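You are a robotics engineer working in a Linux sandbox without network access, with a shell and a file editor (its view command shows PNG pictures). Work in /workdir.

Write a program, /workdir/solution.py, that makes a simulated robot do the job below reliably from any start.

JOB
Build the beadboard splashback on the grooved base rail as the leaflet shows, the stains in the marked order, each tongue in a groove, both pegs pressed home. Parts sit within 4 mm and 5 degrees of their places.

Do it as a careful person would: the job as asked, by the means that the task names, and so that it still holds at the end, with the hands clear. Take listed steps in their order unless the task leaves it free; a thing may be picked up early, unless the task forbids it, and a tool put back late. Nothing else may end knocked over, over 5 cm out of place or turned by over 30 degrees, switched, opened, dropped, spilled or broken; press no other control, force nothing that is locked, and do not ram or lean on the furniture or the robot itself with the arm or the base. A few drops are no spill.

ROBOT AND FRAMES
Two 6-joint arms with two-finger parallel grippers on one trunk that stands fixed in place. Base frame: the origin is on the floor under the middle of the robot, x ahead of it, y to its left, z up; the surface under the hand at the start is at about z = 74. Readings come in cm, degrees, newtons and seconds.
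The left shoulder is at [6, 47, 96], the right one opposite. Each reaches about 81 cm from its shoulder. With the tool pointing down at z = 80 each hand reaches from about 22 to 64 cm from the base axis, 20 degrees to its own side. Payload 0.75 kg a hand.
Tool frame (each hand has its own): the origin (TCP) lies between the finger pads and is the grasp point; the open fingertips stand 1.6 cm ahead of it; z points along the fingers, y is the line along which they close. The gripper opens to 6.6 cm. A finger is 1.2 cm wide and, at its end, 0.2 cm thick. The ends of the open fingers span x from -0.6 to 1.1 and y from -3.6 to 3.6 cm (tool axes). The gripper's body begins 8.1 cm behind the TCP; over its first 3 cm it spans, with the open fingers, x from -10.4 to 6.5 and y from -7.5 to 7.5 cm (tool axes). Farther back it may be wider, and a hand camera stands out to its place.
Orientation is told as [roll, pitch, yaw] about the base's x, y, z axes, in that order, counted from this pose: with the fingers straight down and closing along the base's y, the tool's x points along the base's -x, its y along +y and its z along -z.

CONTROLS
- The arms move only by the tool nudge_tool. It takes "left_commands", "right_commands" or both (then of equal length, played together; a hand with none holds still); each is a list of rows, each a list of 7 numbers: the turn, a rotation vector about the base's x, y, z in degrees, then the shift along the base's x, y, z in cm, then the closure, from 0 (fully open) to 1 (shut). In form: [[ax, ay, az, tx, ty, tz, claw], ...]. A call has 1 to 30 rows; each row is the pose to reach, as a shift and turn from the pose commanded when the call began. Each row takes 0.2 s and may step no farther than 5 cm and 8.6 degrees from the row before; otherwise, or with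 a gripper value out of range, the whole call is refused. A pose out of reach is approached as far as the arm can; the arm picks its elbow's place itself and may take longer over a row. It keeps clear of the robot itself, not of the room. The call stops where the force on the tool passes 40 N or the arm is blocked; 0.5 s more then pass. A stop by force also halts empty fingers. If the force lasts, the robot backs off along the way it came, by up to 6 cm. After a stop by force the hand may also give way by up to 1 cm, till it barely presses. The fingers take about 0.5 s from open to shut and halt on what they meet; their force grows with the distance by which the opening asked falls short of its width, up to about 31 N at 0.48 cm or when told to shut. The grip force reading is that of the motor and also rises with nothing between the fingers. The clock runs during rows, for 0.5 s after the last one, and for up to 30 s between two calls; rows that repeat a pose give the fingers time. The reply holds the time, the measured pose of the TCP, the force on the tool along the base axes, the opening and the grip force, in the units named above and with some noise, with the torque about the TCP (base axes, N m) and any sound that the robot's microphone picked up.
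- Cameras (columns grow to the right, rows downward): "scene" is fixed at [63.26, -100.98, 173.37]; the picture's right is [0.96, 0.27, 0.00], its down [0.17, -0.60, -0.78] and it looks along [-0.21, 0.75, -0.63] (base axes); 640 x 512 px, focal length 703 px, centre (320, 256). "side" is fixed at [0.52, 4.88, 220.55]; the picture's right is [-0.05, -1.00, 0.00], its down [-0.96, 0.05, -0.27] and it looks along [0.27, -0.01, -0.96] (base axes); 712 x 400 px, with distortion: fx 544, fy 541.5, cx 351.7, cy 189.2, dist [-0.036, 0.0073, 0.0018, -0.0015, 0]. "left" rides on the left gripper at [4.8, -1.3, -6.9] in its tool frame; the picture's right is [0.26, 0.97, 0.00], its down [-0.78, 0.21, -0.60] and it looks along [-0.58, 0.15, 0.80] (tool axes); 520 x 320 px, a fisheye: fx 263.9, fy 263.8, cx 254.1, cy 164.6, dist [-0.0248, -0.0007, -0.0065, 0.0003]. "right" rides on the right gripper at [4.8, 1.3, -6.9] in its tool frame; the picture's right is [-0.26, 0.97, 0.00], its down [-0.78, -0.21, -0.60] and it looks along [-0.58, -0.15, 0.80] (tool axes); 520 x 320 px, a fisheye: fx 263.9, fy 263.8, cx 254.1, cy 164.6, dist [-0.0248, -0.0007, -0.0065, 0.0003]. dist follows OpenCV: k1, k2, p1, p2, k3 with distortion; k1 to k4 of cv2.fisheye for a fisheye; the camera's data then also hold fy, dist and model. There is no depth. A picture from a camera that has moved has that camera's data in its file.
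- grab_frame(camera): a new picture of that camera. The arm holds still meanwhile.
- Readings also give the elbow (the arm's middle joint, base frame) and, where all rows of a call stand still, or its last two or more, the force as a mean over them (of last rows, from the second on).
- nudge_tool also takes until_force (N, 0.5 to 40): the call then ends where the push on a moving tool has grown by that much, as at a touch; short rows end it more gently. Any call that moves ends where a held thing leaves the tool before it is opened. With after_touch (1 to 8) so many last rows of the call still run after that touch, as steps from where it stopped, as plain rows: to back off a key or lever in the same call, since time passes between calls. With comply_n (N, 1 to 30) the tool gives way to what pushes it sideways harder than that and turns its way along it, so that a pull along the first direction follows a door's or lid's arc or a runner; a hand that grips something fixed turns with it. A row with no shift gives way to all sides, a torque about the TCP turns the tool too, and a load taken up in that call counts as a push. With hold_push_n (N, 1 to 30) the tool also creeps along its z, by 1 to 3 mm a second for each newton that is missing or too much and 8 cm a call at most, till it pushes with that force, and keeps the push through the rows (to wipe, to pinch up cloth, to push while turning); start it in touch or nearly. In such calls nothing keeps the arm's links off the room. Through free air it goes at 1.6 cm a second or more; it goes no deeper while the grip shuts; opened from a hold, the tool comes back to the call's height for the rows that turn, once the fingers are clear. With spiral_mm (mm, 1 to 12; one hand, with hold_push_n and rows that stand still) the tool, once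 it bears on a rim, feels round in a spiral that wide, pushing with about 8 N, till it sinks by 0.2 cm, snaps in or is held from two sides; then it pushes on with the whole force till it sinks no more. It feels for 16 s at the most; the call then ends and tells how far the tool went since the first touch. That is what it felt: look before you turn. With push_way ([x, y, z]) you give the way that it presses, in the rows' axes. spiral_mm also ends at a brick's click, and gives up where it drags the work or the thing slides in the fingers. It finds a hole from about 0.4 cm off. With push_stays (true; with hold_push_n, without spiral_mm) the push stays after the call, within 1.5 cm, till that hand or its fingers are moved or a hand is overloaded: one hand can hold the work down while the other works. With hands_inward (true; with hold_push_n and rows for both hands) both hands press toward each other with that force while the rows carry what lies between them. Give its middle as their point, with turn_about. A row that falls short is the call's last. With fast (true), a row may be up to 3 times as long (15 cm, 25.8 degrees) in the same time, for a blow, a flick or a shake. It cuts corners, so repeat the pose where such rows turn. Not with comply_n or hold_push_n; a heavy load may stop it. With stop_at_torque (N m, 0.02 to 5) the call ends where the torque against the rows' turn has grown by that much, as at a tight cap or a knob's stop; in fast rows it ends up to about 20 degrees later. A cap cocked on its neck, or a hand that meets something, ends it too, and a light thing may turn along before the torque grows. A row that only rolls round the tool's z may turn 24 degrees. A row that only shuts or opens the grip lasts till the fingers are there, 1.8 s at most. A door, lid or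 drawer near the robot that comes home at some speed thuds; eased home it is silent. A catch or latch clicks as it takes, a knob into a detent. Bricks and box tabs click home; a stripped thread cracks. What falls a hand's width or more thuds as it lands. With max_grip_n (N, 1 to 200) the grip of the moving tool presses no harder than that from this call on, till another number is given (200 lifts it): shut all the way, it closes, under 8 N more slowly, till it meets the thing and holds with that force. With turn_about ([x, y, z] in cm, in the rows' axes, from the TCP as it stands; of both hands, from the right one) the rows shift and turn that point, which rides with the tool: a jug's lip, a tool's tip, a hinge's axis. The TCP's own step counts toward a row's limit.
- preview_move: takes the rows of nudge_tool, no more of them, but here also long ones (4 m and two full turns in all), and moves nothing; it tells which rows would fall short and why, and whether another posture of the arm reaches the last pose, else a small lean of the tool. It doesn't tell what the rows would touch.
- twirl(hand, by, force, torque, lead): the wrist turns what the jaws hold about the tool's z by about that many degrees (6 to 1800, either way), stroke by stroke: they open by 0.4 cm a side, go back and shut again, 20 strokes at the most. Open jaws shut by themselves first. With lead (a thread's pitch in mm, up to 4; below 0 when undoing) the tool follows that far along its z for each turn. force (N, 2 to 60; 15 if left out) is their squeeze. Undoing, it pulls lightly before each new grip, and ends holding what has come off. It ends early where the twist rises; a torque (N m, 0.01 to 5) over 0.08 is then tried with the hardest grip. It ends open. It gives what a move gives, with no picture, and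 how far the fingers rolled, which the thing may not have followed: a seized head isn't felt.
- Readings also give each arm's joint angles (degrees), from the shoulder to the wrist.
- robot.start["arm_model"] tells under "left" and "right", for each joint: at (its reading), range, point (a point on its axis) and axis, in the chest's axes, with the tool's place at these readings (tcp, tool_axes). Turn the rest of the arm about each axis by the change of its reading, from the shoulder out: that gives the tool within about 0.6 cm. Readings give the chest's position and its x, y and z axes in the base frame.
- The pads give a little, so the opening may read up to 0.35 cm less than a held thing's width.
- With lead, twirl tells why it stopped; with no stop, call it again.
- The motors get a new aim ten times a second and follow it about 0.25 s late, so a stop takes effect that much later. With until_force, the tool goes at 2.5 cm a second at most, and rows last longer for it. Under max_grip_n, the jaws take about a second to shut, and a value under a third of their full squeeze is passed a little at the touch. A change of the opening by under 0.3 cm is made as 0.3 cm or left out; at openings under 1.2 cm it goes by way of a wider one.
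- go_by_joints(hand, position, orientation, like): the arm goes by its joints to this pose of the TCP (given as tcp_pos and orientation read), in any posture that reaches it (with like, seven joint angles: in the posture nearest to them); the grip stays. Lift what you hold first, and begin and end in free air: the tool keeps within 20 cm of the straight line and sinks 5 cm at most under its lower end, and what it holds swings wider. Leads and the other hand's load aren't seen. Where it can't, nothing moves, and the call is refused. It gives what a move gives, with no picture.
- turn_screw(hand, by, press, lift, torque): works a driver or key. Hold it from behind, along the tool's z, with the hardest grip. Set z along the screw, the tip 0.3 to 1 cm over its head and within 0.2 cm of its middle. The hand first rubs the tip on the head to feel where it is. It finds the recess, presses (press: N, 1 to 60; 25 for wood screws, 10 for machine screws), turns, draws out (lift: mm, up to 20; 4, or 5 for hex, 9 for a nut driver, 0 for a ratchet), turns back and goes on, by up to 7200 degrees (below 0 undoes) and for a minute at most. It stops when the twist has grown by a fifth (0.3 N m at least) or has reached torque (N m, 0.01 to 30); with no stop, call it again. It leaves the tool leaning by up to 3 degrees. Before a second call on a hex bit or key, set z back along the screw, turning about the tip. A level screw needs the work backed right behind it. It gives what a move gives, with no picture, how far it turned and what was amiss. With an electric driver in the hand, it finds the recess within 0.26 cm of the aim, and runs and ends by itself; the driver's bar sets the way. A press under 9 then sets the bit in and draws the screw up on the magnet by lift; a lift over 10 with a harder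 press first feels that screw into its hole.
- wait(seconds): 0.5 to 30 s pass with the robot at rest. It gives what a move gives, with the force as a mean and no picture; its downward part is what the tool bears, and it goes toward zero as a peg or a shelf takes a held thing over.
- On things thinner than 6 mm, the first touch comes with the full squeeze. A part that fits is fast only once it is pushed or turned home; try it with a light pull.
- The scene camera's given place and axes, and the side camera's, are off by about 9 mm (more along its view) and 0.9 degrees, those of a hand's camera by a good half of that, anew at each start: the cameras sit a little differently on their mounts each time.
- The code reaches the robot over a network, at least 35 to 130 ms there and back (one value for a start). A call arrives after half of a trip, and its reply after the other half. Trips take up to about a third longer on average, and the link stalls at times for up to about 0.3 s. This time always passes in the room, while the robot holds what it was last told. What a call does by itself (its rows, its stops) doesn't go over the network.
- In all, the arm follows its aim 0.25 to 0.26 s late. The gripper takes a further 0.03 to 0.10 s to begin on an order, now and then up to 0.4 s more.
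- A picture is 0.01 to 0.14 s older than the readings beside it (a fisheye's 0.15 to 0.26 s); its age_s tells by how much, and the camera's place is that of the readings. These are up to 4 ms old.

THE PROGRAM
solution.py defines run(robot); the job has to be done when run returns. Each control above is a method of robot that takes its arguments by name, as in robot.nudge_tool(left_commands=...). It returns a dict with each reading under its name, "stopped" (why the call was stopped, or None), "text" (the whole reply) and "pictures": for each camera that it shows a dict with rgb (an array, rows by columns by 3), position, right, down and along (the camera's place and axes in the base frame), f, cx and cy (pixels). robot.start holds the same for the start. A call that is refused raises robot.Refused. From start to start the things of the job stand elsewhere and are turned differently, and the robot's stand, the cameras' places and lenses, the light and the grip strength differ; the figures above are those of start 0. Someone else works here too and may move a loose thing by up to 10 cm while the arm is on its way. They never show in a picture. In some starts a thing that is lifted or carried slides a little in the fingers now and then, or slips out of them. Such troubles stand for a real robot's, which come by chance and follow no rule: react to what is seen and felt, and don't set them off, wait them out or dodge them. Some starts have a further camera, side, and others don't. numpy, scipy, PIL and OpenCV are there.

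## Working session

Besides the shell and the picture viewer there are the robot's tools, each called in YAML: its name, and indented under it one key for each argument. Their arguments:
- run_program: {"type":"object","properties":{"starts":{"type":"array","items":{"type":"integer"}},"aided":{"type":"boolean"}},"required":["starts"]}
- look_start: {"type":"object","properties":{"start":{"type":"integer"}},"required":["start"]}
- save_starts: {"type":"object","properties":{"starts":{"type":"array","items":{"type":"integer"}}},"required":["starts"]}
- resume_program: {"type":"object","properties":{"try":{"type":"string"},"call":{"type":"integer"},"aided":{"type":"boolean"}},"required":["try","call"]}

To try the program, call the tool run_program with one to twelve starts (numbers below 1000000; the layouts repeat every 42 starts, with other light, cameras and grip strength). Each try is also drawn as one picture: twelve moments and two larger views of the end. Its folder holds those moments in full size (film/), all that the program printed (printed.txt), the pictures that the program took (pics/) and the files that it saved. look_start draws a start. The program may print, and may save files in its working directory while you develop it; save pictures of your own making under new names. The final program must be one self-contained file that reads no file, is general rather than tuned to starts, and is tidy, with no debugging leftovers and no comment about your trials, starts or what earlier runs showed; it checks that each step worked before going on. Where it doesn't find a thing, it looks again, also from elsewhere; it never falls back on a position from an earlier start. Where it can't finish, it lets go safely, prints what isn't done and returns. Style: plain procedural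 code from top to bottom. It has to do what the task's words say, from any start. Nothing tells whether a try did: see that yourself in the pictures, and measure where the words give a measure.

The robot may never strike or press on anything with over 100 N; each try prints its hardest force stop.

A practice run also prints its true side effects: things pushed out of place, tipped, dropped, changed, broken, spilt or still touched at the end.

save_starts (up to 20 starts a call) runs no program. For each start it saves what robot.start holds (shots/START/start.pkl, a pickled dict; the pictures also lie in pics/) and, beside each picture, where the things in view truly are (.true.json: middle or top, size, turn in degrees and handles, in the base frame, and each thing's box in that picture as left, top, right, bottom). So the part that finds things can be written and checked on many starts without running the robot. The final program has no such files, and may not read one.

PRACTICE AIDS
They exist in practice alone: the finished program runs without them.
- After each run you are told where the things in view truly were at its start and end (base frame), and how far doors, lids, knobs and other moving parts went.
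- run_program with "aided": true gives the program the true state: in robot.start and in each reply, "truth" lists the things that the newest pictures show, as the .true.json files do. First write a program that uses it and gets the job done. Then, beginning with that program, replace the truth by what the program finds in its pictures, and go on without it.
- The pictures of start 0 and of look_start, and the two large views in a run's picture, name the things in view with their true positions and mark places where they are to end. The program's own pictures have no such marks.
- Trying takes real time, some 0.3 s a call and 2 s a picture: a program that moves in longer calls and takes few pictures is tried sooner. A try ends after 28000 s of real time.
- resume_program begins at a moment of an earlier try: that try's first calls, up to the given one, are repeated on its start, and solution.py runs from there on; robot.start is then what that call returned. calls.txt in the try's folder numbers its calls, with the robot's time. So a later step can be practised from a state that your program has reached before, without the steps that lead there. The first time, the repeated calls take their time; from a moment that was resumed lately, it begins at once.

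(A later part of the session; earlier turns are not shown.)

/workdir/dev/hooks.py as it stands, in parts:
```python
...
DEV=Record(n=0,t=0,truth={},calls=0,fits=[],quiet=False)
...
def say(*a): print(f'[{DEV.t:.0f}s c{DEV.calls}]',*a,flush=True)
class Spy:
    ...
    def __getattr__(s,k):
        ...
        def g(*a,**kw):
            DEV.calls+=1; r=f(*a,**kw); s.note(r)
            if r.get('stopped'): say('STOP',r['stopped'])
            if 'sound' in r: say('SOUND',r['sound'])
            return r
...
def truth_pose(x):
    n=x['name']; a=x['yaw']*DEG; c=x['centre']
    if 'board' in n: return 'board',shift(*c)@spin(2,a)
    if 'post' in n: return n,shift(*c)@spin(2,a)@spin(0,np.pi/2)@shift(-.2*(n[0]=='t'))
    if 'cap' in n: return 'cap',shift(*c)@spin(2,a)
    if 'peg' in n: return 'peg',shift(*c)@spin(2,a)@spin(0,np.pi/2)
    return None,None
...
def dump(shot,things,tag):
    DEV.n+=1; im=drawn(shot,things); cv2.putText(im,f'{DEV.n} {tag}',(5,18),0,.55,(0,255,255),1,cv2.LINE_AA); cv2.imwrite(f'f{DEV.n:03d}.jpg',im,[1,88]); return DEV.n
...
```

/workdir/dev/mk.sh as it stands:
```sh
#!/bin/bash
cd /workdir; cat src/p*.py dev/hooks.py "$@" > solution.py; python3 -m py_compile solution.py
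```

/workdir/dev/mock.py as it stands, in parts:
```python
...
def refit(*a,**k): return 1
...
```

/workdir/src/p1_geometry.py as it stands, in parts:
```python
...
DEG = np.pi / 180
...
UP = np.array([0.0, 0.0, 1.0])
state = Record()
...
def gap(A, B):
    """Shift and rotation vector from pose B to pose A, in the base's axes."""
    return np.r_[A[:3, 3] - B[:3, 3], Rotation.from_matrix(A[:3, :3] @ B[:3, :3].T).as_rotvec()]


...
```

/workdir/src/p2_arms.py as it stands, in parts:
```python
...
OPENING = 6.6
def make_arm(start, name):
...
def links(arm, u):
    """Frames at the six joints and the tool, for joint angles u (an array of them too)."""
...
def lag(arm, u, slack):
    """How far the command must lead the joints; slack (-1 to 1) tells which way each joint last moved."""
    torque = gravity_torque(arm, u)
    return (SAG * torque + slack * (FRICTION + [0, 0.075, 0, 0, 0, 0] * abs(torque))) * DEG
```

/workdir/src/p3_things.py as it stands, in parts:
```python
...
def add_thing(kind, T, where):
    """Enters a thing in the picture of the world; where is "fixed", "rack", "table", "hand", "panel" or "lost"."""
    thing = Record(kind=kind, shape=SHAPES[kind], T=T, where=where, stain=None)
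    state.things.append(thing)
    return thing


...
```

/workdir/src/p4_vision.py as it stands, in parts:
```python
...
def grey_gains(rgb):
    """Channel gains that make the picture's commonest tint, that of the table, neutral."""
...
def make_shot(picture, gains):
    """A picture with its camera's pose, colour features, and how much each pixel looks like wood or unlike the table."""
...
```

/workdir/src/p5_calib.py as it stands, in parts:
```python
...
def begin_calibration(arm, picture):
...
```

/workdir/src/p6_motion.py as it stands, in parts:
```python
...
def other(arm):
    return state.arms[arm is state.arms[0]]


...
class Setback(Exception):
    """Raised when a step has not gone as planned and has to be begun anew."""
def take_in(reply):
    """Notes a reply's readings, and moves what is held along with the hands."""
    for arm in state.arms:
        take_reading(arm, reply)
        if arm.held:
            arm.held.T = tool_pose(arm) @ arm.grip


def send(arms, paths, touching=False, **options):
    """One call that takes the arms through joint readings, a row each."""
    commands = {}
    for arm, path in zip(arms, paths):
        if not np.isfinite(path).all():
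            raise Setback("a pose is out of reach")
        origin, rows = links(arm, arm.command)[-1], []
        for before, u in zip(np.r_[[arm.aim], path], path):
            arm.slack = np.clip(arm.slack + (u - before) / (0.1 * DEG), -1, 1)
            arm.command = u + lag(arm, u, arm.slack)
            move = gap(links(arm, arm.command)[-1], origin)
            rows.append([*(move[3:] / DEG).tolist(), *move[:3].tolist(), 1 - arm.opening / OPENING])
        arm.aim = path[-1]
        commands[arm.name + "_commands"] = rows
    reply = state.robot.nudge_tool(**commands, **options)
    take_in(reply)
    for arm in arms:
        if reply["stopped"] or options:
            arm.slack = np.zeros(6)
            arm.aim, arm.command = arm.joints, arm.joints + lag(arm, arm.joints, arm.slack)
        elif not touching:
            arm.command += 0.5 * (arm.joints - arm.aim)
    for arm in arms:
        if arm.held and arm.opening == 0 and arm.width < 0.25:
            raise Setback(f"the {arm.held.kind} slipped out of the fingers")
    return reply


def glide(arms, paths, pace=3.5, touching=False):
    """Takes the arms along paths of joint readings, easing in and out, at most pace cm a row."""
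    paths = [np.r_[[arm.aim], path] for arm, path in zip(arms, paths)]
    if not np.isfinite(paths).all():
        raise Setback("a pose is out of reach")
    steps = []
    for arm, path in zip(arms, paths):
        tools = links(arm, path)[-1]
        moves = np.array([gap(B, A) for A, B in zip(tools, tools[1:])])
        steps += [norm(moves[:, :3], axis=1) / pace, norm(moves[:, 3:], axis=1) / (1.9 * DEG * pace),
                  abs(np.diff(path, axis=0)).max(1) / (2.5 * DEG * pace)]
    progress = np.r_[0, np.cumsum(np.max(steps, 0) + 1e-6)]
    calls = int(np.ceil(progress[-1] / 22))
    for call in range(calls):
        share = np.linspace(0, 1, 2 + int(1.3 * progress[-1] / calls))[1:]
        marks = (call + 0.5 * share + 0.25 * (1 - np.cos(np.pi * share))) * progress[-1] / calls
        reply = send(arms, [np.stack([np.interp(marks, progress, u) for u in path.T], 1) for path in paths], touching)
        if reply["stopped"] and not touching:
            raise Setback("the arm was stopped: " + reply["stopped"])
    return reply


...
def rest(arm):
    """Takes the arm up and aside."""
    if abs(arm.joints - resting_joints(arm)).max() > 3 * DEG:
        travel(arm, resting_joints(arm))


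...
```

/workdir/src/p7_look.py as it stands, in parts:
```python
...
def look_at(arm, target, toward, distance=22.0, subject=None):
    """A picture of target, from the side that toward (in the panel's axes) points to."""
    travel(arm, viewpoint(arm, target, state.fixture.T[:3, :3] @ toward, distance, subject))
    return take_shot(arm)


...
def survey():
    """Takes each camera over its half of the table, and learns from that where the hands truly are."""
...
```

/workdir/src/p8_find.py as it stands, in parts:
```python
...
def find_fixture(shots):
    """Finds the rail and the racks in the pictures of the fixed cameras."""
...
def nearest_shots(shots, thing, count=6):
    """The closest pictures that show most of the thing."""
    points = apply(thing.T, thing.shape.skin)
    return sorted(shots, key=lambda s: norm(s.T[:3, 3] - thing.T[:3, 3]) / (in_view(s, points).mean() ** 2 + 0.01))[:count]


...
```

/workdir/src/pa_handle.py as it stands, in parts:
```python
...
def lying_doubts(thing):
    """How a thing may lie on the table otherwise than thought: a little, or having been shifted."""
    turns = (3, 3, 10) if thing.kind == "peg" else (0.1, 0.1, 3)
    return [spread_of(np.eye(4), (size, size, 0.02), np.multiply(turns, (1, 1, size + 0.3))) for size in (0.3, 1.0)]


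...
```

View /workdir/v/m.png

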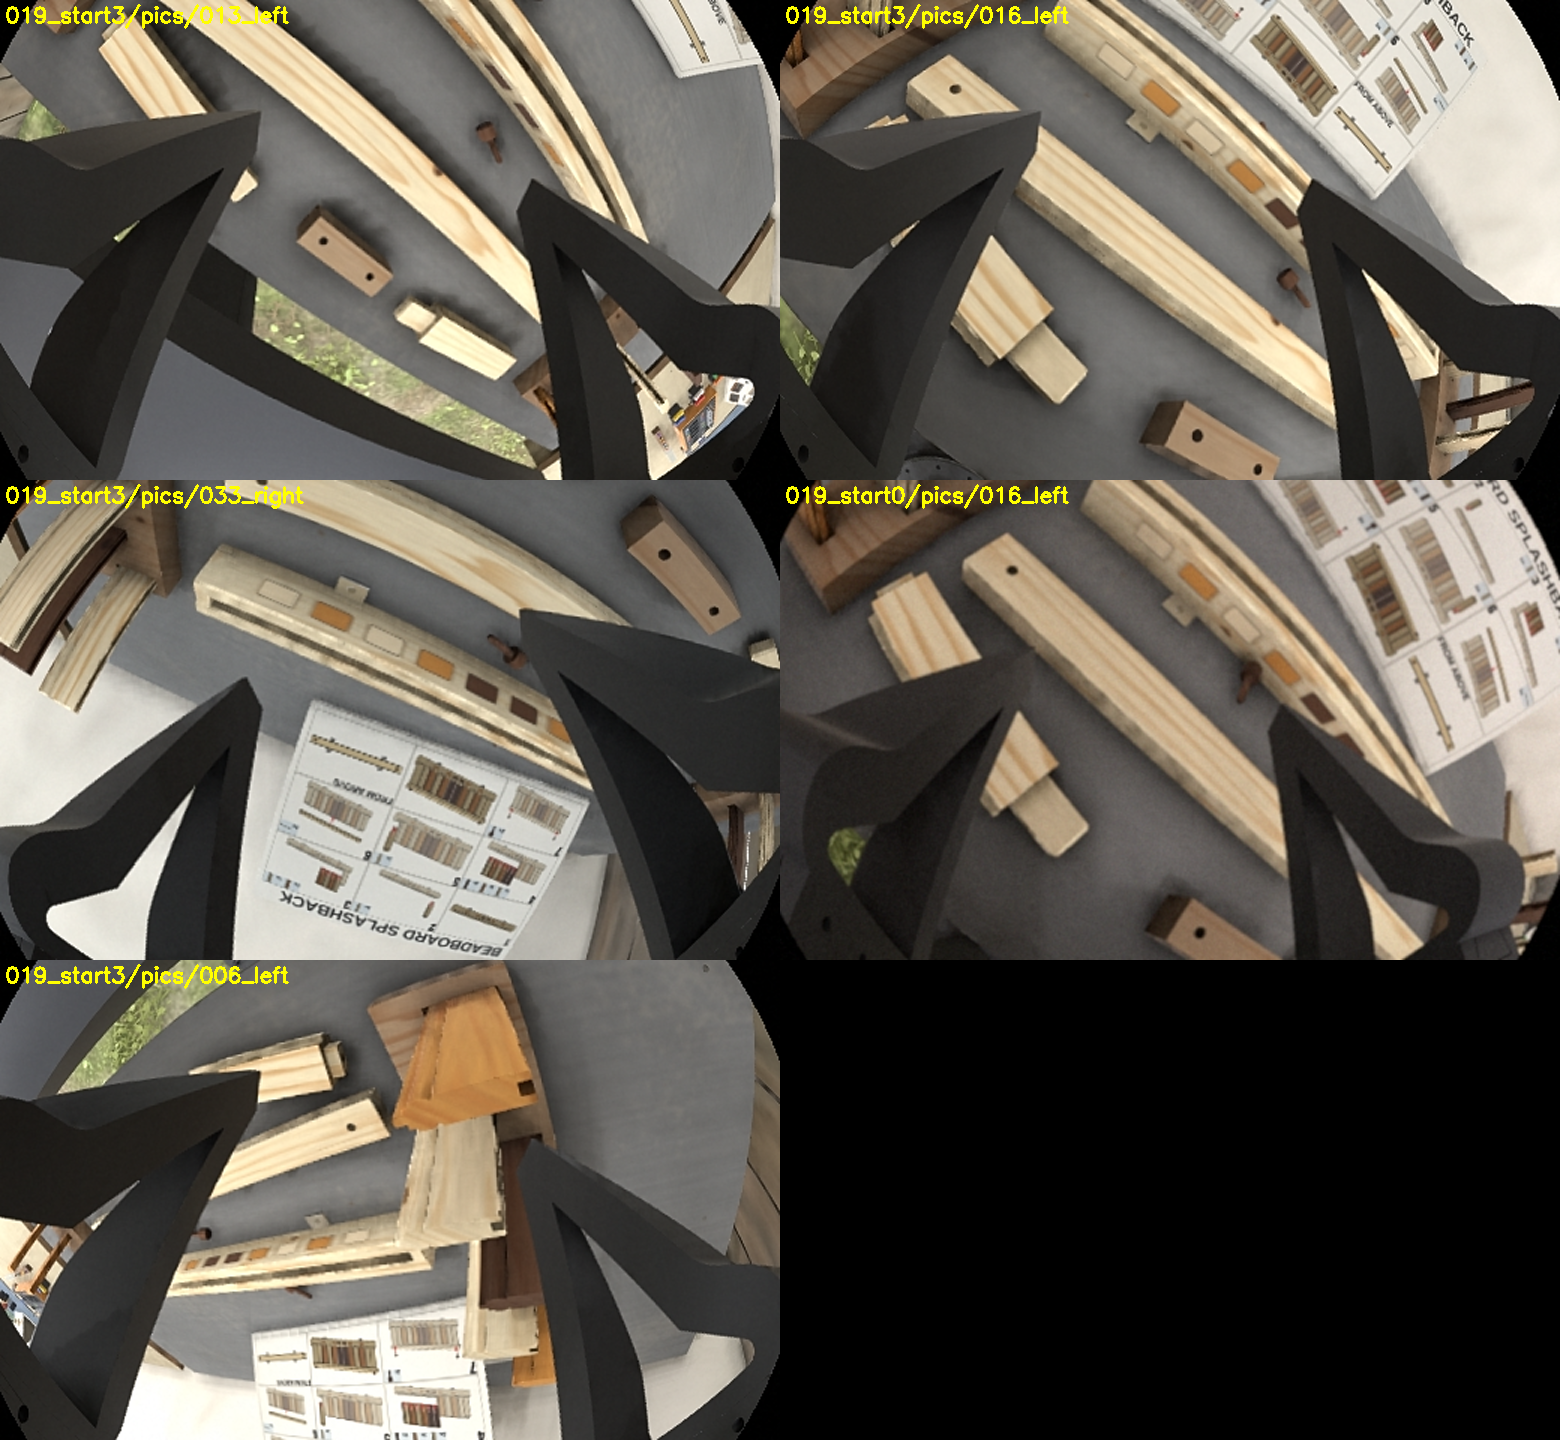

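```bash
cd /workdir; python3 - <<'E'
import re
p='src/p6_motion.py'; s=open(p).read()
old=s[s.index('def send('):s.index('def glide(')]
new='''def send(arms, paths, touching=False, **options):
    """One call that takes the arms through joint readings, a row each."""
    commands, ends = {}, []
    for arm, path in zip(arms, paths):
        if not np.isfinite(path).all():
            raise Setback("a pose is out of reach")
        origin, slack, rows = links(arm, arm.command)[-1], arm.slack, []
        for before, u in zip(np.r_[[arm.aim], path], path):
            slack = np.clip(slack + (u - before) / (0.1 * DEG), -1, 1)
            command = u + lag(arm, u, slack)
            move = gap(links(arm, command)[-1], origin)
            rows.append([*(move[3:] / DEG).tolist(), *move[:3].tolist(), 1 - arm.opening / OPENING])
        commands[arm.name + "_commands"] = rows
        ends.append((path[-1], command, slack))
    reply = state.robot.nudge_tool(**commands, **options)
    take_in(reply)
    fell_short = False
    for arm, end in zip(arms, ends):
        arm.aim, arm.command, arm.slack = end
        far_off = not touching and abs(arm.joints - arm.aim).max() > 3 * DEG
        if reply["stopped"] or options or far_off:
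            arm.slack = np.zeros(6)
            arm.aim, arm.command = arm.joints, arm.joints + lag(arm, arm.joints, arm.slack)
        elif not touching:
            arm.command += 0.5 * (arm.joints - arm.aim)
        fell_short |= far_off
    for arm in arms:
        if arm.held and arm.opening == 0 and arm.width < 0.25:
            raise Setback(f"the {arm.held.kind} slipped out of the fingers")
    if (reply["stopped"] or fell_short) and not touching:
        raise Setback("the arm did not get where it was sent")
    return reply


'''
s=s.replace(old,new)
s=s.replace('''        if reply["stopped"] and not touching:
            raise Setback("the arm was stopped: " + reply["stopped"])
''','')
open(p,'w').write(s)
p='dev/hooks.py'; s=open(p).read()
s=s.replace("            if 'sound' in r:","            if any(w in r['text'] for w in('short','reach','itself','clear')): say('TEXT',r['text'][:400].replace('\\n',' / '))\n            if 'sound' in r:")
open(p,'w').write(s)
E
cat > dev/exp11.py <<'E'
REC=[]
_hs=hand_shot
def hand_shot(arm,picture):
    s=_hs(arm,picture); REC.append(dict(pic=picture,arm=arm.name,T=s.T,usable=s.usable,share=s.share,gains=arm.gains)); return s
def run(robot):
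    DEV.quiet=True
    state.robot=Spy(robot); state.arms=[make_arm(robot.start,n) for n in('left','right')]
    for a in state.arms: begin_calibration(a,robot.start['pictures'][a.name])
    pictures=robot.start['pictures']; truth=list(robot.start['truth'])
    r=find_fixture([make_shot(pictures[n],grey_gains(pictures[n]['rgb'])) for n in('scene','side') if n in pictures])
    shots=survey()
    posts=[]
    for x in truth:
        k,T=truth_pose(x)
        if k and k!='board':
            t=add_thing(k,T,'table')
            if 'post' in k: posts.append(t)
    for t in posts:
        refit(nearest_shots(shots,t),t,lying_doubts(t)[1:])
        arm=state.arms[int(t.T[1,3]<0)]; rest(other(arm))
        for side in(-1,1):
            try: look_at(arm,t.T[:3,3],state.fixture.T[:3,:3].T@(side*t.T[:3,0]+UP),17,t); REC[-1].update(post=t.kind,side=side,postT=t.T)
            except Setback as e: say(e)
    _pk.dump(dict(rec=REC,truth=truth,fixture=state.fixture.T,start={n:pictures[n] for n in pictures}),open('survey.pkl','wb'))
    say(np.array(r),[round(x['share'],2) for x in REC])
E
dev/mk.sh dev/exp11.py
```

```text
(no output)
```

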